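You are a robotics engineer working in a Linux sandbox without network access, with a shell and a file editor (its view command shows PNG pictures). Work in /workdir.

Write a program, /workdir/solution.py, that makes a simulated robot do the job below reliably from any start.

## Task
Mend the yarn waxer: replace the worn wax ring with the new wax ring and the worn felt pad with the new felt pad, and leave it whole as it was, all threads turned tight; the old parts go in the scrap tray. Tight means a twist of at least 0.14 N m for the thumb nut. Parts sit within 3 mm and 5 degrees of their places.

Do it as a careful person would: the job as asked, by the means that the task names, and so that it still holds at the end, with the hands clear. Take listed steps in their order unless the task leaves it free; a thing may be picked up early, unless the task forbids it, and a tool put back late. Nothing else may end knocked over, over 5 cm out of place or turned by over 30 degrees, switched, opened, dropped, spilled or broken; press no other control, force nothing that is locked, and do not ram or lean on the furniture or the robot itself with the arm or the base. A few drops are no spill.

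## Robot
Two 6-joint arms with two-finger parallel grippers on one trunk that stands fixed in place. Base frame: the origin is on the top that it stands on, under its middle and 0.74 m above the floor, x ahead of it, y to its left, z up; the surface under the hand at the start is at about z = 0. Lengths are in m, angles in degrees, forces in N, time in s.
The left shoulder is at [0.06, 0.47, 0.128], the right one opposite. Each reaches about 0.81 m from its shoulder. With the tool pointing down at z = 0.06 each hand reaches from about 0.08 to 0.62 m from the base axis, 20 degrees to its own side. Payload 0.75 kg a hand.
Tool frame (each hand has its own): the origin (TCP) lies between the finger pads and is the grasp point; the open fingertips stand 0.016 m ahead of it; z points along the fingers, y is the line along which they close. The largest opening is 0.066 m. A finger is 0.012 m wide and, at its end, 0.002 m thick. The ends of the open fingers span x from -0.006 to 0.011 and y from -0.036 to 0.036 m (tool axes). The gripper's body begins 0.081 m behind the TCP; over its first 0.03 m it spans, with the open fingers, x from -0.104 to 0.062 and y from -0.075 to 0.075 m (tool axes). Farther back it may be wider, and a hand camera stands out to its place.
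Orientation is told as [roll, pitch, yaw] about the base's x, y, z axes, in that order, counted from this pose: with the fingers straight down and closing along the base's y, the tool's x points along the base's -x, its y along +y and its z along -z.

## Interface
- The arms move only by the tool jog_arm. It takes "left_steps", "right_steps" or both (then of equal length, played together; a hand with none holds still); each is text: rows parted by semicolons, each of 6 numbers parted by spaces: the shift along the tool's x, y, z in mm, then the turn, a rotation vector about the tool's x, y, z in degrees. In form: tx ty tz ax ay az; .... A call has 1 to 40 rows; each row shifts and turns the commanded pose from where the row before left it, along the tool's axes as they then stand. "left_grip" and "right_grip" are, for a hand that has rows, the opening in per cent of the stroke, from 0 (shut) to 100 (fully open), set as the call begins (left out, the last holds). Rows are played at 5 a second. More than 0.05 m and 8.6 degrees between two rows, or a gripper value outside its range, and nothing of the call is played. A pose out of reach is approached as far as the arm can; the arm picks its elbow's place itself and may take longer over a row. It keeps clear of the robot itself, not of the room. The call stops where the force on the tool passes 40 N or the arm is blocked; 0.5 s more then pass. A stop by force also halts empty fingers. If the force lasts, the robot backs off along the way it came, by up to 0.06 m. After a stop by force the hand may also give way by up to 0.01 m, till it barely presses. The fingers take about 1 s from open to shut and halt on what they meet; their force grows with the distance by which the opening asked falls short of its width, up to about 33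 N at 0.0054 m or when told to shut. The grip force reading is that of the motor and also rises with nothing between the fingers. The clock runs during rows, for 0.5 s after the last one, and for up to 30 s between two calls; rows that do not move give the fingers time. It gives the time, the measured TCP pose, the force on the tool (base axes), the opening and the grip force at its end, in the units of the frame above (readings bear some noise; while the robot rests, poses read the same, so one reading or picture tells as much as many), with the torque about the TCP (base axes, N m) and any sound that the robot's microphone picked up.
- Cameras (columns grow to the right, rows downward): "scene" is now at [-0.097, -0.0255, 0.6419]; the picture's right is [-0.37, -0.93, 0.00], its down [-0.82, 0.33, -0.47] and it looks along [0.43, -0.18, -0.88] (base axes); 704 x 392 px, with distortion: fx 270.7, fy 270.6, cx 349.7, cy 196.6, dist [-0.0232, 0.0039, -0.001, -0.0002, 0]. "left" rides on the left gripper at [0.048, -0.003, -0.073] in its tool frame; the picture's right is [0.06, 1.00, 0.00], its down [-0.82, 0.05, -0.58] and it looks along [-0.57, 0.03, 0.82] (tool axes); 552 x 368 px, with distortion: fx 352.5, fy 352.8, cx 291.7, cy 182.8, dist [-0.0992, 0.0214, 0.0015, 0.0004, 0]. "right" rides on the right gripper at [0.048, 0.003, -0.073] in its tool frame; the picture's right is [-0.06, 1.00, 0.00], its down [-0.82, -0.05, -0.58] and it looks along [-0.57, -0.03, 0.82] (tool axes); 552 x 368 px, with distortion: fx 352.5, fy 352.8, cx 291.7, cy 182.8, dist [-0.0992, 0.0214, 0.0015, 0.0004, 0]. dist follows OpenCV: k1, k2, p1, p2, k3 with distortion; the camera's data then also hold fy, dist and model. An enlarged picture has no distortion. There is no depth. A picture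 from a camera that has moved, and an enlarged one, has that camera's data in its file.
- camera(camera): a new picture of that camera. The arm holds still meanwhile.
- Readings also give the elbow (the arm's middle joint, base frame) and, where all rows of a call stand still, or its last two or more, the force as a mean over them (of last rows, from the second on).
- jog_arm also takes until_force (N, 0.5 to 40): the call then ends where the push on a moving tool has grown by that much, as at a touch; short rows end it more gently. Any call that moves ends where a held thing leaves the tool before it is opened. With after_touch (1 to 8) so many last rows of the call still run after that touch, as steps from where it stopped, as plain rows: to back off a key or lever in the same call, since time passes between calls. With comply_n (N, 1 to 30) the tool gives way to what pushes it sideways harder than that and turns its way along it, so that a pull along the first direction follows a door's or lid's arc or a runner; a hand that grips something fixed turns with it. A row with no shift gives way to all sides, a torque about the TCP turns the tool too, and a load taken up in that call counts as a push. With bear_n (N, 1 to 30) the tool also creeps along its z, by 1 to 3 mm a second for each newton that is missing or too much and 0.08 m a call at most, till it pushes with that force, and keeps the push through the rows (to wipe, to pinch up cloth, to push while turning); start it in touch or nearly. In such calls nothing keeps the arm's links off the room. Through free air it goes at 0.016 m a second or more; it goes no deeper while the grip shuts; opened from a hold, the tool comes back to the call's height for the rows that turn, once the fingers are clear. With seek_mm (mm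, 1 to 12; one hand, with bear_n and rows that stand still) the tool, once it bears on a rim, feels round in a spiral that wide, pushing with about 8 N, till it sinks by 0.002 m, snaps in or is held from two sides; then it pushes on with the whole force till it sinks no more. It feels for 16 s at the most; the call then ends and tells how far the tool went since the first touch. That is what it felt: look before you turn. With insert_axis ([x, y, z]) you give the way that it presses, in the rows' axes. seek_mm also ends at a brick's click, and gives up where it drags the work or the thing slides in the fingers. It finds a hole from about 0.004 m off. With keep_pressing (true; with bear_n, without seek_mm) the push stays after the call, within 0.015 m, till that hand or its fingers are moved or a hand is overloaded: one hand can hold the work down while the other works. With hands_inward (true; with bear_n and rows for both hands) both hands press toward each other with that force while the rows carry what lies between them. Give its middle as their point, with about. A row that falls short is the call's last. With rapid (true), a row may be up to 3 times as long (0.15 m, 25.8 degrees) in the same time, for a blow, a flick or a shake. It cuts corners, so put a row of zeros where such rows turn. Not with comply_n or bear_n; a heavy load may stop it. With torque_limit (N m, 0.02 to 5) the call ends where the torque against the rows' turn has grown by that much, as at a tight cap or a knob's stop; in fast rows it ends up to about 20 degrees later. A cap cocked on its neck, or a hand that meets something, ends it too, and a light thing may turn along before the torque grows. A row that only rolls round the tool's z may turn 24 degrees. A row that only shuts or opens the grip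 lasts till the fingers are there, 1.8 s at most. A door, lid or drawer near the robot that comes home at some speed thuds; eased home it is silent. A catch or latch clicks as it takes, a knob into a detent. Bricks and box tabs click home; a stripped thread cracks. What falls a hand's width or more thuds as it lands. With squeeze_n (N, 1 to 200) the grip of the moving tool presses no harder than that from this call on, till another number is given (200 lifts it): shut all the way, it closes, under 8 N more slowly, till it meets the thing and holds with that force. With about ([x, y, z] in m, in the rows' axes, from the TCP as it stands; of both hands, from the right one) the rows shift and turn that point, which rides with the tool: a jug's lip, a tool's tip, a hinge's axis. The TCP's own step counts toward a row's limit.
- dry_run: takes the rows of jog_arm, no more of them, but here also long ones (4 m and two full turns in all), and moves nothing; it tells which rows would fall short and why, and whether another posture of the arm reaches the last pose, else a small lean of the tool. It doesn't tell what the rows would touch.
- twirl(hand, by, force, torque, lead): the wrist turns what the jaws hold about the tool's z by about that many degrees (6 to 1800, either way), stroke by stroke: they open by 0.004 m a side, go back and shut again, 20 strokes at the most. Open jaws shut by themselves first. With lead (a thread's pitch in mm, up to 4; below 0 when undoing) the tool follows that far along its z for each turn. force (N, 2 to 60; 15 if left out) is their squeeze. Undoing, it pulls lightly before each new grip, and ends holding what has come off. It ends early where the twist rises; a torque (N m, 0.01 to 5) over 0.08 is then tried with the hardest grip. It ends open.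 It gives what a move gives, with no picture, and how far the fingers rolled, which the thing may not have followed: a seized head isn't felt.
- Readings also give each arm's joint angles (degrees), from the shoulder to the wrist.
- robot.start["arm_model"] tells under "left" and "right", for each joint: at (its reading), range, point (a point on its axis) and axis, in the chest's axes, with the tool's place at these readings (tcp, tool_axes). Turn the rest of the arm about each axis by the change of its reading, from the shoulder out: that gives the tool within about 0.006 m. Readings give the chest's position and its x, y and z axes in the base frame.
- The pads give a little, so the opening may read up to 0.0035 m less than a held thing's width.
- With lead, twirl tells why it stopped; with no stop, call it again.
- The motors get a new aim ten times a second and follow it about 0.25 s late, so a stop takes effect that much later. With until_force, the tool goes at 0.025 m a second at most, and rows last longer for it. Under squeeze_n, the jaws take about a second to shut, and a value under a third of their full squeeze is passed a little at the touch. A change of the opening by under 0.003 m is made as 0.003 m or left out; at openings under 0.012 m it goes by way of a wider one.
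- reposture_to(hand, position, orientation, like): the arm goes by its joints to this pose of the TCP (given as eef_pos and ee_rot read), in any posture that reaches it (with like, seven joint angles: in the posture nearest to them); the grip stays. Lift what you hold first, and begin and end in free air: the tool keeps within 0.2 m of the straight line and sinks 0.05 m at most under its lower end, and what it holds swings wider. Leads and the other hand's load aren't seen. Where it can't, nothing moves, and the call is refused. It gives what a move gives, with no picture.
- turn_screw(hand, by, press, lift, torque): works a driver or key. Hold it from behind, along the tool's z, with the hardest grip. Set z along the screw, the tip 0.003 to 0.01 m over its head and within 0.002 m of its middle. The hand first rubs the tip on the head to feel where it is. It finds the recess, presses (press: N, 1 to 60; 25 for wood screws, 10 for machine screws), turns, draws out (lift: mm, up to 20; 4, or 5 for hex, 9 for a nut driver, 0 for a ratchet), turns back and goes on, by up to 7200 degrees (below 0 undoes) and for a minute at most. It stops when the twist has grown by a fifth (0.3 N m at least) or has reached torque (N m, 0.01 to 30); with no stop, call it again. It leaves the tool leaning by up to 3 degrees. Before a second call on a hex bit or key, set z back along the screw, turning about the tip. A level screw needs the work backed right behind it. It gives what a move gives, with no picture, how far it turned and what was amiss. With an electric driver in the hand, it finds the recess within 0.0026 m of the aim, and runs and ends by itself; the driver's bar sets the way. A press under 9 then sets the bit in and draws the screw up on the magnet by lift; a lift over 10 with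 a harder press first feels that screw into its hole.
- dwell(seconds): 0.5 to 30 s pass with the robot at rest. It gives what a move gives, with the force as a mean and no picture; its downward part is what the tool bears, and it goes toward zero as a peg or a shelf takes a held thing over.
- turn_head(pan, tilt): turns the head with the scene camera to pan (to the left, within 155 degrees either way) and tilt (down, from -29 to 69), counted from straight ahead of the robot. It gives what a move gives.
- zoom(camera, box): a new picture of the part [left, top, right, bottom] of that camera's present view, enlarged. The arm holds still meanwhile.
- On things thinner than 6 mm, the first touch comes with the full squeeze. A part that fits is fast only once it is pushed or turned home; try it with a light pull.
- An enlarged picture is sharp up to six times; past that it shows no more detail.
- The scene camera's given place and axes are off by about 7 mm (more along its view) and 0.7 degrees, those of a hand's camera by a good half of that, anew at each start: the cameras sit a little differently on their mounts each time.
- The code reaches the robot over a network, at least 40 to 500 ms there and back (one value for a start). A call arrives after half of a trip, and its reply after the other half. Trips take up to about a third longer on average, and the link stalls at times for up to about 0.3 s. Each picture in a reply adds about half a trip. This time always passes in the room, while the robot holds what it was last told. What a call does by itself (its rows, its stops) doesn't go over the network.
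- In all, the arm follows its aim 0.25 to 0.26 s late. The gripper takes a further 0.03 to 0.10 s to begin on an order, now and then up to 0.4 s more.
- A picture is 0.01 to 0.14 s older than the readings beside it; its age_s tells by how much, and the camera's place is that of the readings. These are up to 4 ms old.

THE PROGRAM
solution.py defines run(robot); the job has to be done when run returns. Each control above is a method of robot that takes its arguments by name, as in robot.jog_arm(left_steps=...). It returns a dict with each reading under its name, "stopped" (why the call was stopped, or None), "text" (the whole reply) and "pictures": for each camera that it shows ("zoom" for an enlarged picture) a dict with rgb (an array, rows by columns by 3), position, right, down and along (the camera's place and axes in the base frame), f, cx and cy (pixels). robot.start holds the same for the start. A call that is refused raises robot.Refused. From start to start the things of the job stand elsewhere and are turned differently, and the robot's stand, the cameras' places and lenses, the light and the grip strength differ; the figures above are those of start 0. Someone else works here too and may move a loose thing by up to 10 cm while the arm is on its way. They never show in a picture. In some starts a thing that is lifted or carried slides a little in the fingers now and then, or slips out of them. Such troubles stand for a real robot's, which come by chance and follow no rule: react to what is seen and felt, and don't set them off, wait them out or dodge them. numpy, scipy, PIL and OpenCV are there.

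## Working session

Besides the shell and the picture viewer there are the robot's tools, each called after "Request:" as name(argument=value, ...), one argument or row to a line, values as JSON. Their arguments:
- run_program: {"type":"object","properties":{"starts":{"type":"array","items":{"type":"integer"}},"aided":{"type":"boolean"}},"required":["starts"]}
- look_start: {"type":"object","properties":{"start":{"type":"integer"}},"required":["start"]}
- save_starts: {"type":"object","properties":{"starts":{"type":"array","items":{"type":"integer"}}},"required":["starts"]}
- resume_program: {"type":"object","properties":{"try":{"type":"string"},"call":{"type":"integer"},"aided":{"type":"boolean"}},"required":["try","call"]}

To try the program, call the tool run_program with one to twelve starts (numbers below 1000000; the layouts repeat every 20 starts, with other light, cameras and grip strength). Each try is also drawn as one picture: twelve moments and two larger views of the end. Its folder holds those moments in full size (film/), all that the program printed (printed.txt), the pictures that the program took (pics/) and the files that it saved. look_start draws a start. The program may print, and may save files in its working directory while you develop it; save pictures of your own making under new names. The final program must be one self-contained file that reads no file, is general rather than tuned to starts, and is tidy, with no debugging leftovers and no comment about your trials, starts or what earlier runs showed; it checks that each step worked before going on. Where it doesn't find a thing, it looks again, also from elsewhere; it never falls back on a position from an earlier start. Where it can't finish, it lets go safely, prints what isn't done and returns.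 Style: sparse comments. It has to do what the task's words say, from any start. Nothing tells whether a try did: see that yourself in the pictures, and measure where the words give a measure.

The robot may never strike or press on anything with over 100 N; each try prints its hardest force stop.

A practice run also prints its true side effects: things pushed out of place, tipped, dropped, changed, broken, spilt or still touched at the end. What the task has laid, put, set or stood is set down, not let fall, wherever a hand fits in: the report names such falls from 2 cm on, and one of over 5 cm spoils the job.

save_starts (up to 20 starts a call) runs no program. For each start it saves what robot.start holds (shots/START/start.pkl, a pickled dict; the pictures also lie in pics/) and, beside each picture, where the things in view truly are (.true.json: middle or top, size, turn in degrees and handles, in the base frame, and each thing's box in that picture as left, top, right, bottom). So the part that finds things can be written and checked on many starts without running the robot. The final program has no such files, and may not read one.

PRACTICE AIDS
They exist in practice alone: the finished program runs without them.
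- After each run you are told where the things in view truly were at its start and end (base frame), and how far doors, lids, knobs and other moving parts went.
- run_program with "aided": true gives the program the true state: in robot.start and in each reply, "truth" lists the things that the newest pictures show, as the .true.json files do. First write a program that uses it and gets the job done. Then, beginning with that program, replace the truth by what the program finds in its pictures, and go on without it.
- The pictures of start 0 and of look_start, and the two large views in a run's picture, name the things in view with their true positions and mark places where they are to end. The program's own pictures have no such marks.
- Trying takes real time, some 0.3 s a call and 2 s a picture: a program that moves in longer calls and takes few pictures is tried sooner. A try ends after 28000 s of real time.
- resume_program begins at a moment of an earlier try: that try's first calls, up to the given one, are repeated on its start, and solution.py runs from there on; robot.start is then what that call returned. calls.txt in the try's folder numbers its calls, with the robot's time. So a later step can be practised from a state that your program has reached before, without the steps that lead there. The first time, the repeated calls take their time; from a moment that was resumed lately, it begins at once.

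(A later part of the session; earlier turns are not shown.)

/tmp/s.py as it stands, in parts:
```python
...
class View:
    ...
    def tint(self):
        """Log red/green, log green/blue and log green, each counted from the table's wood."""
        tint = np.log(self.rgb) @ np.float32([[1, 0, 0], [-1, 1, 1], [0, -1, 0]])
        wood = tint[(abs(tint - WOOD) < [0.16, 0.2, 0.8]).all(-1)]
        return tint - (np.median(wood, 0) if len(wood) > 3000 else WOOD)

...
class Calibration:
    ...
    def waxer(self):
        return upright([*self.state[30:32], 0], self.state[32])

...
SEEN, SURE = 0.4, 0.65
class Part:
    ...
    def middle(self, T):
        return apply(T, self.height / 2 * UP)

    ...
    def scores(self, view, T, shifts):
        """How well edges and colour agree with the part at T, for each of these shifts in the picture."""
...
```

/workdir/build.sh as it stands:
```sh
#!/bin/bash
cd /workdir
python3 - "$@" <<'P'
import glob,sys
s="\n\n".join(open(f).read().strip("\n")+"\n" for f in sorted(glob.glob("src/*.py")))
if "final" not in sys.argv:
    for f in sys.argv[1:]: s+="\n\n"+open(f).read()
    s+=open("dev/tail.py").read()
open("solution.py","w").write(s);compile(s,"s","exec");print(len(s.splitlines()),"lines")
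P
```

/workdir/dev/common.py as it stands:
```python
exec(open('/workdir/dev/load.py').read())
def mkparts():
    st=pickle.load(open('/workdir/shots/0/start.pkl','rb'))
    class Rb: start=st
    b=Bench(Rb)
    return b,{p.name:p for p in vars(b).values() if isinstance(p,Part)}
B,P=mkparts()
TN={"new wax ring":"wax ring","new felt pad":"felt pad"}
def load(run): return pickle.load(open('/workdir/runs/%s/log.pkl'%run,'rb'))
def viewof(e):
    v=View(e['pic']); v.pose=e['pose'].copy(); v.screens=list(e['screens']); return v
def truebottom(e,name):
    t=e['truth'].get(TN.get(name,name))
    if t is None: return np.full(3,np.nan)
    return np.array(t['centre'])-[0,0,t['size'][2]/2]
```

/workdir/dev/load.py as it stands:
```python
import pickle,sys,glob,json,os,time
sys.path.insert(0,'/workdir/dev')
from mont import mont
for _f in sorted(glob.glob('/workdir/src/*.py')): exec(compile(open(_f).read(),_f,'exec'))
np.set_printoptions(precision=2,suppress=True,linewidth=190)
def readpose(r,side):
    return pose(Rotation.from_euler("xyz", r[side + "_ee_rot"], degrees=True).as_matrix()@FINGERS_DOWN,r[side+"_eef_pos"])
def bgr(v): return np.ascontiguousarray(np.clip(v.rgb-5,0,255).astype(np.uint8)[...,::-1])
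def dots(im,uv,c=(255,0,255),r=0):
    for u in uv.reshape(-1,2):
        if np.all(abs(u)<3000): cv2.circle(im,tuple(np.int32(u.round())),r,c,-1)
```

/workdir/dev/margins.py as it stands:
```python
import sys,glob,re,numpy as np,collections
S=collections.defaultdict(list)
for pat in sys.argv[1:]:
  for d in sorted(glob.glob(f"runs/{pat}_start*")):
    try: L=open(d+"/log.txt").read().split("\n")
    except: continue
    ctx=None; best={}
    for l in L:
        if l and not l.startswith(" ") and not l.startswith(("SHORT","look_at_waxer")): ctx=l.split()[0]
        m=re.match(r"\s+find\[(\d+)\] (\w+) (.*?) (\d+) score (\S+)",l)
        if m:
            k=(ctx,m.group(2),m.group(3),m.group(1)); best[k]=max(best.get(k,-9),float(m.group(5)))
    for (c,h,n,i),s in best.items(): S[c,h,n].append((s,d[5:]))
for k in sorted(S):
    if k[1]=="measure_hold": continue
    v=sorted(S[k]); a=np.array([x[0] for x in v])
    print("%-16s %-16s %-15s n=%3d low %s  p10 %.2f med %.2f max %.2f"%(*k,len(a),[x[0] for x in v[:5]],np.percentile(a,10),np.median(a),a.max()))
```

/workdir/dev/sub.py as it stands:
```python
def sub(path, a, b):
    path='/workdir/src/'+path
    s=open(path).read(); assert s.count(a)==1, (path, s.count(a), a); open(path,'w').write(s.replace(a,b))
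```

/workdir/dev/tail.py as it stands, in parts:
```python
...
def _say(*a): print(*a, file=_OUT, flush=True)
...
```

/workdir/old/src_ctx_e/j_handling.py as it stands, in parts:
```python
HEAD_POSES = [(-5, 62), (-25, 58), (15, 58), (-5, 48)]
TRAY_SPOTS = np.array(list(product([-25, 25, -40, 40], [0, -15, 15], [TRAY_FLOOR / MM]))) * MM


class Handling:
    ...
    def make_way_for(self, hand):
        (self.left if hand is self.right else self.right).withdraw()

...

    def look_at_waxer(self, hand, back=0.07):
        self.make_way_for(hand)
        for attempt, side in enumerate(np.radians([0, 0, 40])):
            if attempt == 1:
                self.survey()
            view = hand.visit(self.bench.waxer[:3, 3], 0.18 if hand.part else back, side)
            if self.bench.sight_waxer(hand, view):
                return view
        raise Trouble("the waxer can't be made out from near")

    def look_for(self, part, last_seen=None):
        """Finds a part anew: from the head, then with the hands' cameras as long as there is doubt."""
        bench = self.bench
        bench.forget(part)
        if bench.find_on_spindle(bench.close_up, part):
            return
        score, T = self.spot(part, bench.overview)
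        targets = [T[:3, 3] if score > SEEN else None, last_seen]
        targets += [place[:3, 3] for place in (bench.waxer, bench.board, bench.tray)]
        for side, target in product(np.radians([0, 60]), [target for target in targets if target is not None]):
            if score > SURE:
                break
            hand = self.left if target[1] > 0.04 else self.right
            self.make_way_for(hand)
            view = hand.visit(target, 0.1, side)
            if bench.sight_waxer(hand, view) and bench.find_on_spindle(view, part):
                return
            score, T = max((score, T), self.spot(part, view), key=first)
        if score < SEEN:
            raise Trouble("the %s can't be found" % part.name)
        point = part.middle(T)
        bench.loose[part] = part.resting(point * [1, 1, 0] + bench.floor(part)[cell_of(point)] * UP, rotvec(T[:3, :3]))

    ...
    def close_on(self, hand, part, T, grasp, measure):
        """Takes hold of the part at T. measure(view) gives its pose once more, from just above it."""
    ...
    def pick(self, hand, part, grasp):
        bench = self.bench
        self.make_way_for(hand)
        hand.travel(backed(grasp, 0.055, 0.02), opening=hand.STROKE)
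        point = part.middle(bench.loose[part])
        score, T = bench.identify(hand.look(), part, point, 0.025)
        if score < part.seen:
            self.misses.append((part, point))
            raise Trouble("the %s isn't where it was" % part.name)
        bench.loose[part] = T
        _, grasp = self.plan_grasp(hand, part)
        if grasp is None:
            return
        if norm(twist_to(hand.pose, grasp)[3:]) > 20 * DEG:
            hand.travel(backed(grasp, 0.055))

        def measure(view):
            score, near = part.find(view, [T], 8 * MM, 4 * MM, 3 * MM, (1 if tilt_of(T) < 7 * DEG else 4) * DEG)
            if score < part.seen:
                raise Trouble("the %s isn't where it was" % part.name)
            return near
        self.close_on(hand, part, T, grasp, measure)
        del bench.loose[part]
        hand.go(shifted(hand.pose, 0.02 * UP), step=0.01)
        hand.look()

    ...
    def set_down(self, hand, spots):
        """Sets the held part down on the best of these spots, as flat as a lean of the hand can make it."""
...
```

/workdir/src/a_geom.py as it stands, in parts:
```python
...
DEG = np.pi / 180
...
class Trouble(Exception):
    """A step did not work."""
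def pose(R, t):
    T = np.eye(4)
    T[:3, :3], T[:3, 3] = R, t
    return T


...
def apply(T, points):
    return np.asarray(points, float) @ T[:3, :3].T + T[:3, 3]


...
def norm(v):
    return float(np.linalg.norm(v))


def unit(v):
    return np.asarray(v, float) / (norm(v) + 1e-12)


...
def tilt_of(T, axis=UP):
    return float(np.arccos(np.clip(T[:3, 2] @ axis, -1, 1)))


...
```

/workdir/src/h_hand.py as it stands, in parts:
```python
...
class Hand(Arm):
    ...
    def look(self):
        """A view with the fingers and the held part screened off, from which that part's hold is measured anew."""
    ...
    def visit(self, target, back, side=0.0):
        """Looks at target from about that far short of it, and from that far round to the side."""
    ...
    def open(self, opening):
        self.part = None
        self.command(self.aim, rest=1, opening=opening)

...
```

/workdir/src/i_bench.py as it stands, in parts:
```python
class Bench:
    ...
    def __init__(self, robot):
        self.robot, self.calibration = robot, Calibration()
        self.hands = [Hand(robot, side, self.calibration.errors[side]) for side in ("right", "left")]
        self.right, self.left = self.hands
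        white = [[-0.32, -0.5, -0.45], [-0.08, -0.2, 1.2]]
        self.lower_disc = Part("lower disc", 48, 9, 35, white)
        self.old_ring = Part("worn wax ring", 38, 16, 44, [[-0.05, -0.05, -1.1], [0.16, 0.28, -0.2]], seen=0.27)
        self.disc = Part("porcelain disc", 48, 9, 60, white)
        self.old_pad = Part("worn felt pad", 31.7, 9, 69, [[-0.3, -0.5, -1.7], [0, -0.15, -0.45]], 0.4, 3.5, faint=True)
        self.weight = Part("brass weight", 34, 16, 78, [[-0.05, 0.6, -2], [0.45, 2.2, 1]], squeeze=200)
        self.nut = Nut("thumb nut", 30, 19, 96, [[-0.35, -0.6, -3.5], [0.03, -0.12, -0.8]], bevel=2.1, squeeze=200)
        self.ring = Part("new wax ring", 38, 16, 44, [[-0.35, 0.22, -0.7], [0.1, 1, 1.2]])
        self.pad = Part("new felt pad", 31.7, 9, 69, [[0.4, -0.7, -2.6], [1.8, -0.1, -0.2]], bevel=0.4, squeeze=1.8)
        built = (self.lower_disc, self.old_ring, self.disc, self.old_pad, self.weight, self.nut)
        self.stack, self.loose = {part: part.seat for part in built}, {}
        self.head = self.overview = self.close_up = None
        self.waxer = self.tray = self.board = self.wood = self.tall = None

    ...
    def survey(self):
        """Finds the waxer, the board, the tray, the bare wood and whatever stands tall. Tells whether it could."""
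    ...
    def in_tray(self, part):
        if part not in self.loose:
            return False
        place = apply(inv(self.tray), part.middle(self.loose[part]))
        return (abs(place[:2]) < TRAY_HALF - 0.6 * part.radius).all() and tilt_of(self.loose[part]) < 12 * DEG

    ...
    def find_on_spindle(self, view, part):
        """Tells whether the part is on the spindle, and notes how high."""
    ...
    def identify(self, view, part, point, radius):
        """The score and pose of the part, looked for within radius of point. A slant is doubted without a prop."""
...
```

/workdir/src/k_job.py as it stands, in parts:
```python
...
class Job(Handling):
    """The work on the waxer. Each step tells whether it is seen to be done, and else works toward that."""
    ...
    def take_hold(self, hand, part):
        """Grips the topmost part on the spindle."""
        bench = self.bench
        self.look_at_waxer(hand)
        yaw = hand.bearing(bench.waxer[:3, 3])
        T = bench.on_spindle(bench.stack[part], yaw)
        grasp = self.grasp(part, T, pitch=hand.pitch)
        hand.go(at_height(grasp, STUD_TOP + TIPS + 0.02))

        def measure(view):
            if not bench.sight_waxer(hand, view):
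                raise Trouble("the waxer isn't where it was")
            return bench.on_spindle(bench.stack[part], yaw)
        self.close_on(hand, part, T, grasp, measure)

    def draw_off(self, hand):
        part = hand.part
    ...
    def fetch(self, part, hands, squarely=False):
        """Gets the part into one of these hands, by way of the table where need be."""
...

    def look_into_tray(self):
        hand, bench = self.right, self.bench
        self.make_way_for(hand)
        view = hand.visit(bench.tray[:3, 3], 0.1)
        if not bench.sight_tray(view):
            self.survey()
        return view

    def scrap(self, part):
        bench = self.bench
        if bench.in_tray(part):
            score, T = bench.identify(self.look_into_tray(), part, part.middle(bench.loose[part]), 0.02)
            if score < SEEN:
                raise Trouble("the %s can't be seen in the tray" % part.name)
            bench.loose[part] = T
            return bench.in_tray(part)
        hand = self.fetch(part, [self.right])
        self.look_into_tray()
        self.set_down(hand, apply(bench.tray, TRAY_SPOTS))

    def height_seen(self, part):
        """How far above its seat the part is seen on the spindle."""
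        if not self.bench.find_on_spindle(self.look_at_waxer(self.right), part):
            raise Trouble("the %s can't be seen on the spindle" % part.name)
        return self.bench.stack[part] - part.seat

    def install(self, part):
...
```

```bash
cd /workdir && cat > dev/v9.py <<'P'
exec(open('/workdir/dev/common.py').read())
import glob,copy
from multiprocessing import Pool
name=sys.argv[1]; tops=[float(x) for x in sys.argv[2].split(',')]
def one(run):
  out=[]; views={}
  try: L=load(run)
  except Exception: return out
  parts=[]
  for top in tops:
    p=copy.copy(P[name]); p.tint=p.tint.copy(); p.tint[1,2]=top; parts.append(p)
  for e in L:
    if e['kind']!='part' or e['how']!='identify' or e['name']!=name: continue
    t=e['truth'].get(TN.get(name,name)); T=e['fit']; p=P[name]
    if not t: continue
    true=np.linalg.norm((p.middle(T)-t['centre'])[:2])<0.016
    if true and len(e['poses'])>10: continue
    if e['n'] not in views: views={e['n']:viewof(e)}
    v=views[e['n']]; z=np.zeros((1,1,2)); base=P[name].scores(v,T,z)[0]
    share=e['score']/base if abs(base)>0.02 else 0.5
    pen=max(0, 0.25 - abs(T[:3, 2] @ unit(p.middle(T) - v.pose[:3, 3])))
    out.append((true,run,e['n'],np.degrees(tilt_of(T)),[share*q.scores(v,T,z)[0]-pen for q in parts],p.middle(T)))
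  return out
runs=[os.path.basename(r) for pat in sys.argv[3:] for r in sorted(glob.glob('/workdir/runs/%s_start*'%pat))]
with Pool(2) as pool: R=sum(pool.map(one,runs),[])
for i,top in enumerate(tops):
    a=np.array([r[4][i] for r in R if r[0]]); b=np.array([r[4][i] for r in R if not r[0]])
    print('top',top,'true n',len(a),'low',np.sort(a)[[0,5,10,20,40]].round(2).tolist(),'| false n',len(b),'high',np.sort(b)[::-1][[0,5,10,20,40]].round(2).tolist(),'>.4',(b>.4).sum(),'>.65',(b>.65).sum())
for r in sorted([r for r in R if not r[0]],key=lambda r:-r[4][-1])[:14]: print(r[1],r[2],'tilt %.0f'%r[3],np.round(r[4],2).tolist(),(r[5]*1e3).round().tolist())
P
python3 dev/v9.py "worn felt pad" -0.45,-0.25,-0.15,-0.05 045 047 052 053 054 058 2>&1 | sed -E 's/([0-9]\.[0-9]{2})[0-9]+/\1/g'
```

```text
top -0.45 true n 208 low [0.24, 0.27, 0.29, 0.5, 0.72] | false n 417 high [0.63, 0.56, 0.47, 0.44, 0.37] >.4 35 >.65 0
top -0.25 true n 208 low [0.46, 0.52, 0.57, 0.63, 0.85] | false n 417 high [0.67, 0.63, 0.51, 0.46, 0.41] >.4 44 >.65 2
top -0.15 true n 208 low [0.59, 0.64, 0.7, 0.78, 0.92] | false n 417 high [0.67, 0.63, 0.53, 0.48, 0.42] >.4 46 >.65 2
top -0.05 true n 208 low [0.6, 0.7, 0.76, 0.8, 0.93] | false n 417 high [0.67, 0.63, 0.53, 0.49, 0.42] >.4 50 >.65 2
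058_start217 277 tilt 60 [0.58, 0.67, 0.67, 0.67] [279.0, -414.0, 16.0]
058_start217 261 tilt 67 [0.58, 0.65, 0.66, 0.66] [252.0, -415.0, 29.0]
058_start217 285 tilt 111 [0.58, 0.64, 0.65, 0.65] [249.0, -418.0, 23.0]
058_start217 309 tilt 67 [0.56, 0.63, 0.64, 0.64] [254.0, -414.0, 29.0]
058_start217 207 tilt 2 [0.63, 0.63, 0.63, 0.63] [227.0, 196.0, 11.0]
058_start217 207 tilt 1 [0.63, 0.63, 0.63, 0.63] [226.0, 192.0, 13.0]
058_start217 213 tilt 61 [0.52, 0.57, 0.58, 0.58] [247.0, -417.0, 28.0]
054_start109 184 tilt 101 [0.42, 0.51, 0.55, 0.57] [242.0, -378.0, 10.0]
058_start217 240 tilt 85 [0.37, 0.49, 0.53, 0.57] [202.0, -301.0, 10.0]
053_start91 197 tilt 61 [0.41, 0.53, 0.56, 0.57] [261.0, -425.0, 38.0]
058_start217 216 tilt 98 [0.36, 0.46, 0.51, 0.53] [203.0, -304.0, 12.0]
058_start217 237 tilt 61 [0.47, 0.52, 0.53, 0.53] [251.0, -414.0, 32.0]
058_start217 205 tilt 80 [0.36, 0.46, 0.5, 0.52] [296.0, -266.0, 10.0]
058_start217 309 tilt 67 [0.44, 0.51, 0.52, 0.52] [278.0, -410.0, 24.0]
```

```bash
cd /workdir && python3 - <<'P'
exec(open('/workdir/dev/sub.py').read())
sub('i_bench.py', "[0, -0.15, -0.45]], 0.4, 3.5, faint=True)", "[0, -0.15, -0.1]], 0.4, 3.5, faint=True)")
sub('j_handling.py', """HEAD_POSES = [(-5, 62), (-25, 58), (15, 58), (-5, 48)]
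""", """HEAD_POSES = [(-5, 62), (-25, 58), (15, 58), (-5, 48)]
SIDES = np.radians([0, 60, -60])
""")
sub('j_handling.py', """    def look_at_waxer(self, hand, back=0.07):
        self.make_way_for(hand)
        for attempt, side in enumerate(np.radians([0, 0, 40])):
            if attempt == 1:
                self.survey()
            view = hand.visit(self.bench.waxer[:3, 3], 0.18 if hand.part else back, side)
""", """    def look_at_waxer(self, hand, back=0.07, side=0.0):
        self.make_way_for(hand)
        for attempt, angle in enumerate([side, 0, 40 * DEG]):
            if attempt == 1:
                self.survey()
            view = hand.visit(self.bench.waxer[:3, 3], 0.18 if hand.part else back, angle)
""")
sub('j_handling.py', "product(np.radians([0, 60]), [target", "product(SIDES[:2], [target")
sub('j_handling.py', """        score, T = bench.identify(hand.look(), part, point, 0.025)
        if score < part.seen:
            self.misses.append((part, point))
""", """        self.misses.append((part, point))
        score, T = bench.identify(hand.look(), part, point, 0.025)
        if score < part.seen:
""")
sub('j_handling.py', """        self.close_on(hand, part, T, grasp, measure)
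        del bench.loose[part]
""", """        self.close_on(hand, part, T, grasp, measure)
        del bench.loose[part], self.misses[-1]
""")
sub('k_job.py', """    def look_into_tray(self):
        hand, bench = self.right, self.bench
        self.make_way_for(hand)
        view = hand.visit(bench.tray[:3, 3], 0.1)
""", """    def look_into_tray(self, side=0.0):
        hand, bench = self.right, self.bench
        self.make_way_for(hand)
        view = hand.visit(bench.tray[:3, 3], 0.1, side)
""")
sub('k_job.py', """    def scrap(self, part):
        bench = self.bench
        if bench.in_tray(part):
            score, T = bench.identify(self.look_into_tray(), part, part.middle(bench.loose[part]), 0.02)
            if score < SEEN:
                raise Trouble("the %s can't be seen in the tray" % part.name)
            bench.loose[part] = T
            return bench.in_tray(part)
        hand = self.fetch(part, [self.right])
        self.look_into_tray()
        self.set_down(hand, apply(bench.tray, TRAY_SPOTS))
""", """    def seen_in_tray(self, part):
        bench = self.bench
        for side in SIDES:
            score, T = bench.identify(self.look_into_tray(side), part, part.middle(bench.loose[part]), 0.02)
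            if score > SEEN:
                bench.loose[part] = T
                return bench.in_tray(part)
        raise Trouble("the %s can't be seen in the tray" % part.name)

    def scrap(self, part):
        if self.bench.in_tray(part):
            return self.seen_in_tray(part)
        hand = self.fetch(part, [self.right])
        self.look_into_tray()
        self.set_down(hand, apply(self.bench.tray, TRAY_SPOTS))
        return False
""")
sub('k_job.py', """        if not self.bench.find_on_spindle(self.look_at_waxer(self.right), part):
            raise Trouble("the %s can't be seen on the spindle" % part.name)
        return self.bench.stack[part] - part.seat
""", """        for side in SIDES:
            if self.bench.find_on_spindle(self.look_at_waxer(self.right, side=side), part):
                return self.bench.stack[part] - part.seat
        raise Trouble("the %s can't be seen on the spindle" % part.name)
""")
P
cat > dev/sides.py <<'P'
_h = Job.height_seen
def _h2(self, part):
    for side in SIDES[1:]:
        _say("SIDE", np.degrees(side), self.bench.find_on_spindle(self.look_at_waxer(self.right, side=side), part), "%.1f" % ((self.bench.stack.get(part, 0) - part.seat) * 1e3))
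    return _h(self, part)
Job.height_seen = _h2
_t = Job.seen_in_tray
def _t2(self, part):
    for side in SIDES[1:]:
        _say("SIDE tray", np.degrees(side), "%.2f" % self.bench.identify(self.look_into_tray(side), part, part.middle(self.bench.loose[part]), 0.02)[0])
    return _t(self, part)
Job.seen_in_tray = _t2
P
sed -n '/def install/,/def recover/p' src/k_job.py; ./build.sh dev/sides.py
```

```text
    def install(self, part):
        bench = self.bench
        if part not in bench.stack:
            above = bench.waxer[:3, 3] + (SAFE_HEIGHT + 0.04) * UP
            hands = self.hands if self.left.reaches(hand_pose(above, self.left.bearing(above))) else [self.right]
            self.put_on(self.fetch(part, hands, squarely=True))
        elif self.height_seen(part) > 2.5 * MM:
            self.take_hold(self.right, part)
            self.lower(self.right)
        else:
            bench.stack[part] = part.seat
            return True

    def fasten(self, nut):
        if nut not in self.bench.stack:
            self.start_nut()
        elif self.height_seen(nut) < 2.5 * MM and self.tight:
            return True
        elif self.tight:
            self.tight = False
            self.unscrew()
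            return False
        self.screw_down()

    def recover(self, part):
1837 lines
```

Request:
run_program(
  starts=[217,233,235,226],
  aided=true,
)

```text
start 217: the program ran to its end; ended at 862 s after 594 calls; force stops 0; side effects: none; picture: runs/059_start217/film.png
truly, at the start (base frame, m): yarn waxer middle [0.183, -0.05, 0.054], turned -112.0 degrees; porcelain disc middle [0.183, -0.05, 0.039], turned -112.0 degrees; wax ring middle [0.279, 0.25, 0.02], turned 46.0 degrees; porcelain disc middle [0.183, -0.05, 0.064], turned -112.0 degrees; felt pad middle [0.234, 0.184, 0.017], turned -154.0 degrees; brass weight middle [0.183, -0.05, 0.086], turned -112.0 degrees; thumb nut middle [0.183, -0.05, 0.105], turned -112.0 degrees; scrap tray top [0.278, -0.347, 0.004], turned -76.0 degrees; waxer parts board middle [0.297, 0.226, 0.006], turned -93.0 degrees; leaflet middle [0.546, -0.078, 0.133], turned -84.0 degrees; scrap tray middle [0.278, -0.347, 0.011], turned -76.0 degrees
truly, at the end (base frame, m): yarn waxer middle [0.183, -0.05, 0.054], turned -112.0 degrees; porcelain disc middle [0.183, -0.05, 0.039], turned -115.0 degrees; wax ring middle [0.183, -0.05, 0.052], turned 44.0 degrees; porcelain disc middle [0.183, -0.05, 0.064], turned -117.0 degrees; felt pad middle [0.183, -0.05, 0.073], turned -52.0 degrees; brass weight middle [0.182, -0.05, 0.086], turned -128.0 degrees; thumb nut middle [0.183, -0.05, 0.105], turned 132.0 degrees; worn wax ring middle [0.271, -0.377, 0.012], turned -146.0 degrees; worn felt pad middle [0.274, -0.326, 0.009], turned -101.0 degrees; scrap tray top [0.281, -0.35, 0.004], turned -76.0 degrees; scrap tray middle [0.281, -0.35, 0.011], turned -76.0 degrees; waxer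 parts board middle [0.297, 0.226, 0.006], turned -93.0 degrees
The thumb nut is tightened with 0.24 N m.

start 233: the program ran to its end; ended at 940 s after 623 calls; force stops 0; side effects: none; picture: runs/059_start233/film.png
truly, at the start (base frame, m): yarn waxer middle [0.349, -0.011, 0.054], turned -97.0 degrees; porcelain disc middle [0.349, -0.011, 0.039], turned -97.0 degrees; wax ring middle [0.229, 0.171, 0.017], turned 132.0 degrees; porcelain disc middle [0.349, -0.011, 0.064], turned -97.0 degrees; felt pad middle [0.245, 0.281, 0.017], turned -46.0 degrees; brass weight middle [0.349, -0.011, 0.086], turned -97.0 degrees; thumb nut middle [0.349, -0.011, 0.105], turned -97.0 degrees; worn wax ring middle [0.349, -0.011, 0.052], turned -97.0 degrees; worn felt pad middle [0.349, -0.011, 0.073], turned -97.0 degrees; scrap tray top [0.315, -0.289, 0.004], turned -96.0 degrees; waxer parts board middle [0.345, 0.255, 0.006], turned -90.0 degrees; leaflet middle [0.557, -0.103, 0.133], turned -81.0 degrees; scrap tray middle [0.315, -0.289, 0.011], turned -96.0 degrees
truly, at the end (base frame, m): yarn waxer middle [0.349, -0.011, 0.054], turned -97.0 degrees; porcelain disc middle [0.349, -0.011, 0.039], turned -98.0 degrees; wax ring middle [0.349, -0.011, 0.052], turned 27.0 degrees; porcelain disc middle [0.349, -0.011, 0.064], turned -103.0 degrees; felt pad middle [0.349, -0.011, 0.073], turned -99.0 degrees; brass weight middle [0.349, -0.011, 0.086], turned -89.0 degrees; thumb nut middle [0.349, -0.011, 0.105], turned -153.0 degrees; worn wax ring middle [0.289, -0.309, 0.012], turned -132.0 degrees; worn felt pad middle [0.309, -0.26, 0.009], turned -113.0 degrees; scrap tray top [0.313, -0.284, 0.004], turned -97.0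 degrees; scrap tray middle [0.313, -0.284, 0.011], turned -97.0 degrees; waxer parts board middle [0.345, 0.255, 0.006], turned -90.0 degrees
Trouble: the new felt pad slipped out of the fingers
The thumb nut is tightened with 0.27 N m.

start 235: the program ran to its end; ended at 880 s after 585 calls; force stops 0; side effects: none; picture: runs/059_start235/film.png
truly, at the start (base frame, m): yarn waxer middle [0.186, -0.174, 0.054], turned -129.0 degrees; porcelain disc middle [0.186, -0.174, 0.039], turned -129.0 degrees; wax ring middle [0.185, 0.125, 0.02], turned 125.0 degrees; porcelain disc middle [0.186, -0.174, 0.064], turned -129.0 degrees; felt pad middle [0.242, 0.077, 0.017], turned 106.0 degrees; brass weight middle [0.186, -0.174, 0.086], turned -129.0 degrees; thumb nut middle [0.186, -0.174, 0.105], turned -129.0 degrees; scrap tray top [0.234, -0.452, 0.004], turned -80.0 degrees; leaflet middle [0.501, -0.214, 0.133], turned -87.0 degrees; scrap tray middle [0.234, -0.452, 0.011], turned -80.0 degrees
truly, at the end (base frame, m): yarn waxer middle [0.186, -0.174, 0.054], turned -129.0 degrees; porcelain disc middle [0.186, -0.174, 0.039], turned -129.0 degrees; wax ring middle [0.186, -0.174, 0.052], turned 172.0 degrees; porcelain disc middle [0.186, -0.174, 0.064], turned -130.0 degrees; felt pad middle [0.186, -0.174, 0.073], turned 132.0 degrees; brass weight middle [0.186, -0.174, 0.086], turned -136.0 degrees; thumb nut middle [0.186, -0.174, 0.105], turned 172.0 degrees; worn wax ring middle [0.243, -0.425, 0.012], turned -151.0 degrees; worn felt pad middle [0.234, -0.475, 0.009], turned 157.0 degrees; scrap tray top [0.235, -0.452, 0.004], turned -80.0 degrees; scrap tray middle [0.235, -0.452, 0.011], turned -80.0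 degrees; leaflet middle [0.501, -0.214, 0.133], turned -87.0 degrees; waxer parts board middle [0.225, 0.107, 0.006], turned -97.0 degrees
The thumb nut is tightened with 0.29 N m.

start 226: the program ran to its end; ended at 996 s after 562 calls; force stops 0; side effects: none; picture: runs/059_start226/film.png
truly, at the start (base frame, m): yarn waxer middle [0.14, -0.02, 0.054], turned -77.0 degrees; porcelain disc middle [0.14, -0.02, 0.039], turned -77.0 degrees; wax ring middle [0.188, 0.223, 0.02], turned -39.0 degrees; porcelain disc middle [0.14, -0.02, 0.064], turned -77.0 degrees; felt pad middle [0.288, 0.212, 0.017], turned 121.0 degrees; brass weight middle [0.14, -0.02, 0.086], turned -77.0 degrees; thumb nut middle [0.14, -0.02, 0.105], turned -77.0 degrees; scrap tray top [0.209, -0.273, 0.004], turned -108.0 degrees; leaflet middle [0.497, -0.079, 0.133], turned -84.0 degrees; waxer parts board middle [0.217, 0.26, 0.006], turned -73.0 degrees; scrap tray middle [0.209, -0.273, 0.011], turned -108.0 degrees
truly, at the end (base frame, m): yarn waxer middle [0.14, -0.02, 0.054], turned -77.0 degrees; porcelain disc middle [0.14, -0.02, 0.039], turned -78.0 degrees; porcelain disc middle [0.14, -0.02, 0.064], turned -85.0 degrees; felt pad middle [0.14, -0.02, 0.073], turned 78.0 degrees; brass weight middle [0.14, -0.02, 0.086], turned -78.0 degrees; thumb nut middle [0.14, -0.02, 0.105], turned 22.0 degrees; worn wax ring middle [0.186, -0.294, 0.012], turned -143.0 degrees; worn felt pad middle [0.216, -0.251, 0.009], turned -96.0 degrees; scrap tray top [0.21, -0.273, 0.004], turned -108.0 degrees; scrap tray middle [0.21, -0.273, 0.011], turned -108.0 degrees; waxer parts board middle [0.217, 0.26, 0.006], turned -73.0 degrees; leaflet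 middle [0.497, -0.079, 0.133], turned -84.0 degrees
Trouble: the new felt pad isn't where it was
The thumb nut is tightened with 0.28 N m.
```

```bash
cd /workdir && for s in 217 233 235 226; do echo $s; grep SIDE runs/059_start$s/log.txt | sed 's/SIDE //; s/\.0*[0-9]* / /' | tr '\n' ';'; echo; grep -c SHORT runs/059_start$s/log.txt; done; python3 dev/margins.py 059 | grep -E "look_into|height_seen|seen_in"
```

```text
217
tray 59 0.97;tray -59 0.75;tray 59 0.66;tray -59 0.46;59 True 0.2;-59 True -0.4;59 True -0.0;-59 True -0.2;59 True 0.5;-59 True 0.2;59 True 0.4;-59 True 0.1;59 True 0.6;-59 True 0.6;tray 59 0.96;tray -59 0.76;tray 59 0.66;tray -59 0.46;
0
233
tray 59 1.21;tray -59 1.17;tray 59 0.75;tray -59 0.85;59 True 0.1;-59 True -0.3;59 True -0.3;-59 True -0.4;59 True 0.7;-59 True 0.6;59 True -0.2;-59 True -0.2;59 True 0.6;-59 True 0.6;tray 59 1.19;tray -59 1.14;tray 59 0.79;tray -59 0.92;
0
235
tray 59 1.11;tray -59 1.12;tray 59 1.00;tray -59 0.98;59 True 0.3;-59 True 0.1;59 True -0.4;-59 True -0.1;59 True 0.2;-59 True 0.7;59 True 0.6;-59 True -0.2;59 True 0.1;-59 True 0.4;tray 59 1.12;tray -59 1.13;tray 59 1.03;tray -59 0.97;
0
226
tray 59 1.14;tray -59 1.16;tray 59 0.74;tray -59 0.72;59 True 0.5;-59 True -0.2;59 True -0.1;-59 True -0.5;59 True 1.0;-59 True 0.8;59 True -0.2;-59 True -0.1;59 True 0.4;-59 True 0.3;tray 59 1.13;tray -59 1.12;tray 59 0.76;tray -59 0.77;
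0
height_seen      find_on_spindle  brass weight    n=  4 low [0.61, 0.75, 0.75, 0.8]  p10 0.65 med 0.75 max 0.80
height_seen      find_on_spindle  new felt pad    n=  4 low [0.75, 0.75, 0.77, 0.81]  p10 0.75 med 0.76 max 0.81
height_seen      find_on_spindle  new wax ring    n=  4 low [0.73, 0.76, 0.82, 0.84]  p10 0.74 med 0.79 max 0.84
height_seen      find_on_spindle  porcelain disc  n=  4 low [0.63, 0.64, 0.65, 0.68]  p10 0.63 med 0.65 max 0.68
height_seen      find_on_spindle  thumb nut       n=  4 low [0.73, 0.87, 0.91, 0.98]  p10 0.77 med 0.89 max 0.98
look_into_tray   identify         worn felt pad   n= 24 low [0.76, 0.79, 0.81, 0.9, 1.01]  p10 0.84 med 1.14 max 1.21
look_into_tray   identify         worn wax ring   n= 24 low [0.6, 0.62, 0.66, 0.67, 0.68]  p10 0.66 med 0.81 max 1.05
```

```bash
cd /workdir && cp -r src old/src_ctx_f && ./build.sh final && awk 'length>120' solution.py | wc -l && grep -c "pickle\|truth\|_say" solution.py; md5sum solution.py; cp solution.py old/solution_060.py
```

```text
1730 lines
0
0
ce07381fd2f80da3c921ba1d15778c8c  solution.py
```

Request:
run_program(
  starts=[240,241,242,243,244,245,246,247,248,249],
)

```text
start 240: the program ran to its end; ended at 864 s after 584 calls; force stops 0; side effects: none; picture: runs/060_start240/film.png
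truly, at the start (base frame, m): yarn waxer middle [0.233, -0.053, 0.054], turned -66.0 degrees; porcelain disc middle [0.233, -0.053, 0.039], turned -66.0 degrees; wax ring middle [0.263, 0.159, 0.02], turned 143.0 degrees; porcelain disc middle [0.233, -0.053, 0.064], turned -66.0 degrees; felt pad middle [0.18, 0.205, 0.017], turned -45.0 degrees; brass weight middle [0.233, -0.053, 0.086], turned -66.0 degrees; thumb nut middle [0.233, -0.053, 0.105], turned -66.0 degrees; scrap tray top [0.344, -0.312, 0.004], turned -83.0 degrees; waxer parts board middle [0.288, 0.201, 0.006], turned -84.0 degrees; leaflet middle [0.552, -0.024, 0.133], turned -87.0 degrees; scrap tray middle [0.344, -0.312, 0.011], turned -83.0 degrees
truly, at the end (base frame, m): yarn waxer middle [0.232, -0.054, 0.054], turned -66.0 degrees; porcelain disc middle [0.233, -0.054, 0.039], turned -66.0 degrees; porcelain disc middle [0.232, -0.054, 0.064], turned -69.0 degrees; felt pad middle [0.233, -0.053, 0.073], turned 42.0 degrees; brass weight middle [0.232, -0.054, 0.086], turned -66.0 degrees; thumb nut middle [0.232, -0.054, 0.105], turned -129.0 degrees; worn wax ring middle [0.362, -0.337, 0.012], turned -165.0 degrees; worn felt pad middle [0.335, -0.295, 0.009], turned -87.0 degrees; scrap tray top [0.343, -0.312, 0.004], turned -82.0 degrees; scrap tray middle [0.343, -0.312, 0.011], turned -82.0 degrees; waxer parts board middle [0.288, 0.201, 0.006], turned -84.0 degrees
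The thumb nut is tightened with 0.25 N m.

start 241: the program ran to its end; ended at 845 s after 561 calls; force stops 0; side effects: none; picture: runs/060_start241/film.png
truly, at the start (base frame, m): yarn waxer middle [0.156, -0.09, 0.054], turned -99.0 degrees; porcelain disc middle [0.156, -0.09, 0.039], turned -99.0 degrees; wax ring middle [0.133, 0.153, 0.02], turned -90.0 degrees; porcelain disc middle [0.156, -0.09, 0.064], turned -99.0 degrees; felt pad middle [0.214, 0.185, 0.017], turned -132.0 degrees; brass weight middle [0.156, -0.09, 0.086], turned -99.0 degrees; thumb nut middle [0.156, -0.09, 0.105], turned -99.0 degrees; scrap tray top [0.218, -0.33, 0.004], turned -60.0 degrees; leaflet middle [0.502, -0.116, 0.133], turned -92.0 degrees; waxer parts board middle [0.229, 0.171, 0.006], turned -101.0 degrees; scrap tray middle [0.218, -0.33, 0.011], turned -60.0 degrees
truly, at the end (base frame, m): yarn waxer middle [0.155, -0.091, 0.054], turned -99.0 degrees; porcelain disc middle [0.156, -0.091, 0.039], turned -99.0 degrees; porcelain disc middle [0.155, -0.092, 0.064], turned -117.0 degrees; felt pad middle [0.156, -0.091, 0.073], turned -139.0 degrees; brass weight middle [0.155, -0.091, 0.086], turned -98.0 degrees; thumb nut middle [0.155, -0.091, 0.105], turned -7.0 degrees; worn wax ring middle [0.227, -0.354, 0.012], turned -81.0 degrees; worn felt pad middle [0.2, -0.315, 0.009], turned -127.0 degrees; scrap tray top [0.22, -0.331, 0.004], turned -60.0 degrees; scrap tray middle [0.22, -0.331, 0.011], turned -60.0 degrees; waxer parts board middle [0.229, 0.171, 0.006], turned -101.0 degrees; leaflet middle [0.502, -0.116, 0.133], turned -92.0 degrees
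Trouble: the thumb nut isn't where it was
The thumb nut is tightened with 0.26 N m.

start 242: the program ran to its end; ended at 789 s after 551 calls; force stops 0; side effects: none; picture: runs/060_start242/film.png
truly, at the start (base frame, m): yarn waxer middle [0.306, -0.087, 0.054], turned -93.0 degrees; porcelain disc middle [0.306, -0.087, 0.039], turned -93.0 degrees; wax ring middle [0.266, 0.207, 0.02], turned -88.0 degrees; porcelain disc middle [0.306, -0.087, 0.064], turned -93.0 degrees; felt pad middle [0.197, 0.245, 0.017], turned 179.0 degrees; brass weight middle [0.306, -0.087, 0.086], turned -93.0 degrees; thumb nut middle [0.306, -0.087, 0.105], turned -93.0 degrees; worn wax ring middle [0.306, -0.087, 0.052], turned -93.0 degrees; worn felt pad middle [0.306, -0.087, 0.073], turned -93.0 degrees; scrap tray top [0.284, -0.337, 0.004], turned -95.0 degrees; leaflet middle [0.518, -0.153, 0.133], turned -100.0 degrees; scrap tray middle [0.284, -0.337, 0.011], turned -95.0 degrees; waxer parts board middle [0.272, 0.242, 0.006], turned -98.0 degrees
truly, at the end (base frame, m): yarn waxer middle [0.306, -0.087, 0.054], turned -93.0 degrees; porcelain disc middle [0.306, -0.087, 0.039], turned -93.0 degrees; wax ring middle [0.306, -0.087, 0.052], turned -143.0 degrees; porcelain disc middle [0.306, -0.087, 0.064], turned -108.0 degrees; felt pad middle [0.306, -0.087, 0.073], turned 128.0 degrees; brass weight middle [0.306, -0.087, 0.086], turned -146.0 degrees; thumb nut middle [0.306, -0.087, 0.105], turned -4.0 degrees; worn wax ring middle [0.295, -0.363, 0.012], turned 167.0 degrees; worn felt pad middle [0.283, -0.315, 0.009], turned -96.0 degrees; scrap tray top [0.288, -0.334, 0.004], turned -95.0 degrees; scrap tray middle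 [0.288, -0.334, 0.011], turned -95.0 degrees; waxer parts board middle [0.272, 0.242, 0.006], turned -98.0 degrees; leaflet middle [0.518, -0.153, 0.133], turned -100.0 degrees
The thumb nut is tightened with 0.31 N m.

start 243: the program ran to its end; ended at 815 s after 544 calls; force stops 0; side effects: none; picture: runs/060_start243/film.png
truly, at the start (base frame, m): yarn waxer middle [0.219, -0.12, 0.054], turned -106.0 degrees; porcelain disc middle [0.219, -0.12, 0.039], turned -106.0 degrees; wax ring middle [0.17, 0.129, 0.02], turned 136.0 degrees; porcelain disc middle [0.219, -0.12, 0.064], turned -106.0 degrees; felt pad middle [0.262, 0.141, 0.017], turned 138.0 degrees; brass weight middle [0.219, -0.12, 0.086], turned -106.0 degrees; thumb nut middle [0.219, -0.12, 0.105], turned -106.0 degrees; scrap tray top [0.218, -0.345, 0.004], turned -83.0 degrees; leaflet middle [0.431, -0.123, 0.133], turned -90.0 degrees; waxer parts board middle [0.198, 0.15, 0.006], turned -89.0 degrees; scrap tray middle [0.218, -0.345, 0.011], turned -83.0 degrees
truly, at the end (base frame, m): yarn waxer middle [0.219, -0.12, 0.054], turned -106.0 degrees; porcelain disc middle [0.219, -0.12, 0.039], turned -104.0 degrees; porcelain disc middle [0.219, -0.12, 0.064], turned -100.0 degrees; felt pad middle [0.219, -0.12, 0.073], turned 44.0 degrees; brass weight middle [0.219, -0.121, 0.086], turned -93.0 degrees; thumb nut middle [0.219, -0.12, 0.105], turned -160.0 degrees; worn wax ring middle [0.207, -0.38, 0.012], turned -138.0 degrees; worn felt pad middle [0.217, -0.328, 0.009], turned -103.0 degrees; scrap tray top [0.22, -0.351, 0.004], turned -83.0 degrees; scrap tray middle [0.22, -0.351, 0.011], turned -83.0 degrees; leaflet middle [0.431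, -0.123, 0.133], turned -90.0 degrees; waxer parts board middle [0.198, 0.15, 0.006], turned -89.0 degrees
The thumb nut is tightened with 0.27 N m.

start 244: the program ran to its end; ended at 859 s after 564 calls; force stops 0; side effects: none; picture: runs/060_start244/film.png
truly, at the start (base frame, m): yarn waxer middle [0.247, -0.045, 0.054], turned -107.0 degrees; porcelain disc middle [0.247, -0.045, 0.039], turned -107.0 degrees; wax ring middle [0.167, 0.247, 0.02], turned 174.0 degrees; porcelain disc middle [0.247, -0.045, 0.064], turned -107.0 degrees; felt pad middle [0.215, 0.211, 0.017], turned -118.0 degrees; brass weight middle [0.247, -0.045, 0.086], turned -107.0 degrees; thumb nut middle [0.247, -0.045, 0.105], turned -107.0 degrees; worn felt pad middle [0.247, -0.045, 0.073], turned -107.0 degrees; scrap tray top [0.246, -0.34, 0.004], turned -95.0 degrees; leaflet middle [0.478, -0.033, 0.133], turned -92.0 degrees; waxer parts board middle [0.231, 0.206, 0.006], turned -96.0 degrees; scrap tray middle [0.246, -0.34, 0.011], turned -95.0 degrees
truly, at the end (base frame, m): yarn waxer middle [0.246, -0.046, 0.054], turned -107.0 degrees; porcelain disc middle [0.246, -0.046, 0.039], turned -104.0 degrees; wax ring middle [0.246, -0.046, 0.052], turned 50.0 degrees; porcelain disc middle [0.246, -0.046, 0.064], turned -101.0 degrees; felt pad middle [0.246, -0.046, 0.073], turned 154.0 degrees; brass weight middle [0.246, -0.046, 0.086], turned -92.0 degrees; thumb nut middle [0.246, -0.046, 0.105], turned -158.0 degrees; worn wax ring middle [0.226, -0.363, 0.012], turned -140.0 degrees; worn felt pad middle [0.241, -0.318, 0.009], turned -119.0 degrees; scrap tray top [0.246, -0.34, 0.004], turned -95.0 degrees; scrap tray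 middle [0.246, -0.34, 0.011], turned -95.0 degrees; waxer parts board middle [0.231, 0.206, 0.006], turned -96.0 degrees
The thumb nut is tightened with 0.27 N m.

start 245: the program ran to its end; ended at 742 s after 521 calls; force stops 0; side effects: none; picture: runs/060_start245/film.png
truly, at the start (base frame, m): yarn waxer middle [0.26, 0.006, 0.054], turned -71.0 degrees; porcelain disc middle [0.26, 0.006, 0.039], turned -71.0 degrees; wax ring middle [0.247, 0.226, 0.02], turned -114.0 degrees; porcelain disc middle [0.26, 0.006, 0.064], turned -71.0 degrees; felt pad middle [0.417, 0.214, 0.017], turned -16.0 degrees; brass weight middle [0.26, 0.006, 0.086], turned -71.0 degrees; thumb nut middle [0.26, 0.006, 0.105], turned -71.0 degrees; worn wax ring middle [0.26, 0.006, 0.052], turned -71.0 degrees; worn felt pad middle [0.26, 0.006, 0.073], turned -71.0 degrees; scrap tray top [0.33, -0.267, 0.004], turned -87.0 degrees; scrap tray middle [0.33, -0.267, 0.011], turned -87.0 degrees; waxer parts board middle [0.346, 0.273, 0.006], turned -87.0 degrees; leaflet middle [0.606, -0.034, 0.133], turned -88.0 degrees
truly, at the end (base frame, m): yarn waxer middle [0.259, 0.005, 0.054], turned -71.0 degrees; porcelain disc middle [0.259, 0.004, 0.039], turned -70.0 degrees; porcelain disc middle [0.259, 0.004, 0.064], turned -68.0 degrees; felt pad middle [0.259, 0.005, 0.073], turned -70.0 degrees; brass weight middle [0.259, 0.005, 0.086], turned -45.0 degrees; thumb nut middle [0.259, 0.005, 0.105], turned -25.0 degrees; worn wax ring middle [0.317, -0.293, 0.012], turned -91.0 degrees; worn felt pad middle [0.325, -0.244, 0.009], turned -78.0 degrees; scrap tray top [0.33, -0.267, 0.004], turned -87.0 degrees; scrap tray middle [0.33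, -0.267, 0.011], turned -87.0 degrees; waxer parts board middle [0.346, 0.273, 0.006], turned -87.0 degrees
The thumb nut is tightened with 0.30 N m.

start 246: the program ran to its end; ended at 837 s after 524 calls; force stops 0; side effects: none; picture: runs/060_start246/film.png
truly, at the start (base frame, m): yarn waxer middle [0.14, -0.02, 0.054], turned -77.0 degrees; porcelain disc middle [0.14, -0.02, 0.039], turned -77.0 degrees; wax ring middle [0.188, 0.223, 0.02], turned -39.0 degrees; porcelain disc middle [0.14, -0.02, 0.064], turned -77.0 degrees; felt pad middle [0.289, 0.212, 0.017], turned 121.0 degrees; brass weight middle [0.14, -0.02, 0.086], turned -77.0 degrees; thumb nut middle [0.14, -0.02, 0.105], turned -77.0 degrees; scrap tray top [0.209, -0.273, 0.004], turned -108.0 degrees; leaflet middle [0.497, -0.079, 0.133], turned -84.0 degrees; waxer parts board middle [0.217, 0.26, 0.006], turned -73.0 degrees; scrap tray middle [0.209, -0.273, 0.011], turned -108.0 degrees
truly, at the end (base frame, m): yarn waxer middle [0.139, -0.021, 0.054], turned -77.0 degrees; porcelain disc middle [0.14, -0.021, 0.039], turned -79.0 degrees; porcelain disc middle [0.139, -0.021, 0.064], turned -80.0 degrees; felt pad middle [0.139, -0.021, 0.073], turned 80.0 degrees; brass weight middle [0.14, -0.021, 0.086], turned -77.0 degrees; thumb nut middle [0.139, -0.021, 0.105], turned -109.0 degrees; worn wax ring middle [0.186, -0.292, 0.012], turned -143.0 degrees; worn felt pad middle [0.217, -0.255, 0.009], turned -97.0 degrees; scrap tray top [0.209, -0.273, 0.004], turned -108.0 degrees; scrap tray middle [0.209, -0.273, 0.011], turned -108.0 degrees; waxer parts board middle [0.217, 0.26, 0.006], turned -73.0 degrees; leaflet middle [0.497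, -0.079, 0.133], turned -84.0 degrees
Trouble: the new felt pad slipped out of the fingers
The thumb nut is tightened with 0.27 N m.

start 247: the program ran to its end; ended at 798 s after 537 calls; force stops 0; side effects: none; picture: runs/060_start247/film.png
truly, at the start (base frame, m): yarn waxer middle [0.205, -0.153, 0.054], turned -141.0 degrees; porcelain disc middle [0.205, -0.153, 0.039], turned -141.0 degrees; wax ring middle [0.146, 0.056, 0.02], turned -47.0 degrees; porcelain disc middle [0.205, -0.153, 0.064], turned -141.0 degrees; felt pad middle [0.212, 0.154, 0.017], turned -109.0 degrees; brass weight middle [0.205, -0.153, 0.086], turned -141.0 degrees; thumb nut middle [0.205, -0.153, 0.105], turned -141.0 degrees; scrap tray top [0.236, -0.427, 0.004], turned -93.0 degrees; scrap tray middle [0.236, -0.427, 0.011], turned -93.0 degrees; leaflet middle [0.494, -0.116, 0.133], turned -95.0 degrees; waxer parts board middle [0.242, 0.123, 0.006], turned -94.0 degrees
truly, at the end (base frame, m): yarn waxer middle [0.205, -0.153, 0.054], turned -141.0 degrees; porcelain disc middle [0.206, -0.153, 0.039], turned -140.0 degrees; wax ring middle [0.206, -0.153, 0.052], turned -57.0 degrees; porcelain disc middle [0.206, -0.153, 0.064], turned -141.0 degrees; felt pad middle [0.205, -0.153, 0.073], turned -1.0 degrees; brass weight middle [0.205, -0.153, 0.086], turned -46.0 degrees; thumb nut middle [0.205, -0.153, 0.105], turned 159.0 degrees; worn wax ring middle [0.22, -0.452, 0.012], turned 171.0 degrees; worn felt pad middle [0.233, -0.404, 0.009], turned -173.0 degrees; scrap tray top [0.237, -0.427, 0.004], turned -93.0 degrees; scrap tray middle [0.237, -0.427, 0.011], turned -93.0 degrees; leaflet middle [0.494, -0.116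, 0.133], turned -95.0 degrees; waxer parts board middle [0.242, 0.123, 0.006], turned -94.0 degrees
Trouble: the brass weight slipped out of the fingers
The thumb nut is tightened with 0.24 N m.

start 248: the program ran to its end; ended at 913 s after 563 calls; force stops 0; side effects: none; picture: runs/060_start248/film.png
truly, at the start (base frame, m): yarn waxer middle [0.235, -0.049, 0.054], turned -72.0 degrees; porcelain disc middle [0.235, -0.049, 0.039], turned -72.0 degrees; wax ring middle [0.322, 0.202, 0.02], turned 91.0 degrees; porcelain disc middle [0.235, -0.049, 0.064], turned -72.0 degrees; felt pad middle [0.376, 0.202, 0.017], turned -30.0 degrees; brass weight middle [0.235, -0.049, 0.086], turned -72.0 degrees; thumb nut middle [0.235, -0.049, 0.105], turned -72.0 degrees; scrap tray top [0.361, -0.349, 0.004], turned -95.0 degrees; waxer parts board middle [0.337, 0.203, 0.006], turned -91.0 degrees; scrap tray middle [0.361, -0.349, 0.011], turned -95.0 degrees; leaflet middle [0.588, -0.028, 0.133], turned -88.0 degrees
truly, at the end (base frame, m): yarn waxer middle [0.235, -0.05, 0.054], turned -72.0 degrees; porcelain disc middle [0.234, -0.05, 0.039], turned -72.0 degrees; wax ring middle [0.235, -0.05, 0.052], turned -163.0 degrees; porcelain disc middle [0.234, -0.05, 0.064], turned -70.0 degrees; felt pad middle [0.235, -0.05, 0.073], turned -35.0 degrees; brass weight middle [0.234, -0.05, 0.086], turned -74.0 degrees; thumb nut middle [0.235, -0.05, 0.105], turned -126.0 degrees; worn wax ring middle [0.356, -0.374, 0.012], turned -73.0 degrees; worn felt pad middle [0.358, -0.327, 0.009], turned -95.0 degrees; scrap tray top [0.361, -0.349, 0.004], turned -95.0 degrees; scrap tray middle [0.361, -0.349, 0.011], turned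 -95.0 degrees; waxer parts board middle [0.337, 0.203, 0.006], turned -91.0 degrees
Trouble: there is no place for the new wax ring
Trouble: the new felt pad slipped out of the fingers
The thumb nut is tightened with 0.25 N m.

start 249: the program ran to its end; ended at 930 s after 575 calls; force stops 0; side effects: none; picture: runs/060_start249/film.png
truly, at the start (base frame, m): yarn waxer middle [0.345, -0.089, 0.054], turned -81.0 degrees; porcelain disc middle [0.345, -0.089, 0.039], turned -81.0 degrees; wax ring middle [0.207, 0.18, 0.02], turned -176.0 degrees; porcelain disc middle [0.345, -0.089, 0.064], turned -81.0 degrees; felt pad middle [0.315, 0.181, 0.017], turned 137.0 degrees; brass weight middle [0.345, -0.089, 0.086], turned -81.0 degrees; thumb nut middle [0.345, -0.089, 0.105], turned -81.0 degrees; worn wax ring middle [0.345, -0.089, 0.052], turned -81.0 degrees; worn felt pad middle [0.345, -0.089, 0.073], turned -81.0 degrees; scrap tray top [0.263, -0.302, 0.004], turned -84.0 degrees; scrap tray middle [0.263, -0.302, 0.011], turned -84.0 degrees; leaflet middle [0.551, -0.144, 0.133], turned -92.0 degrees; waxer parts board middle [0.279, 0.212, 0.006], turned -97.0 degrees
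truly, at the end (base frame, m): yarn waxer middle [0.341, -0.091, 0.054], turned -80.0 degrees; porcelain disc middle [0.341, -0.091, 0.039], turned -80.0 degrees; wax ring middle [0.341, -0.092, 0.052], turned 142.0 degrees; porcelain disc middle [0.341, -0.091, 0.064], turned -82.0 degrees; felt pad middle [0.341, -0.091, 0.073], turned 31.0 degrees; brass weight middle [0.341, -0.092, 0.086], turned -73.0 degrees; thumb nut middle [0.341, -0.091, 0.105], turned -32.0 degrees; worn wax ring middle [0.277, -0.33, 0.012], turned -150.0 degrees; worn felt pad middle [0.255, -0.286, 0.009], turned -73.0 degrees; scrap tray top [0.263, -0.302, 0.004], turned -84.0 degrees; scrap tray middle [0.263, -0.302, 0.011], turned -84.0 degrees; waxer parts board middle [0.279, 0.212, 0.006], turned -97.0 degrees; leaflet middle [0.551, -0.144, 0.133], turned -92.0 degrees
The thumb nut is tightened with 0.24 N m.
```

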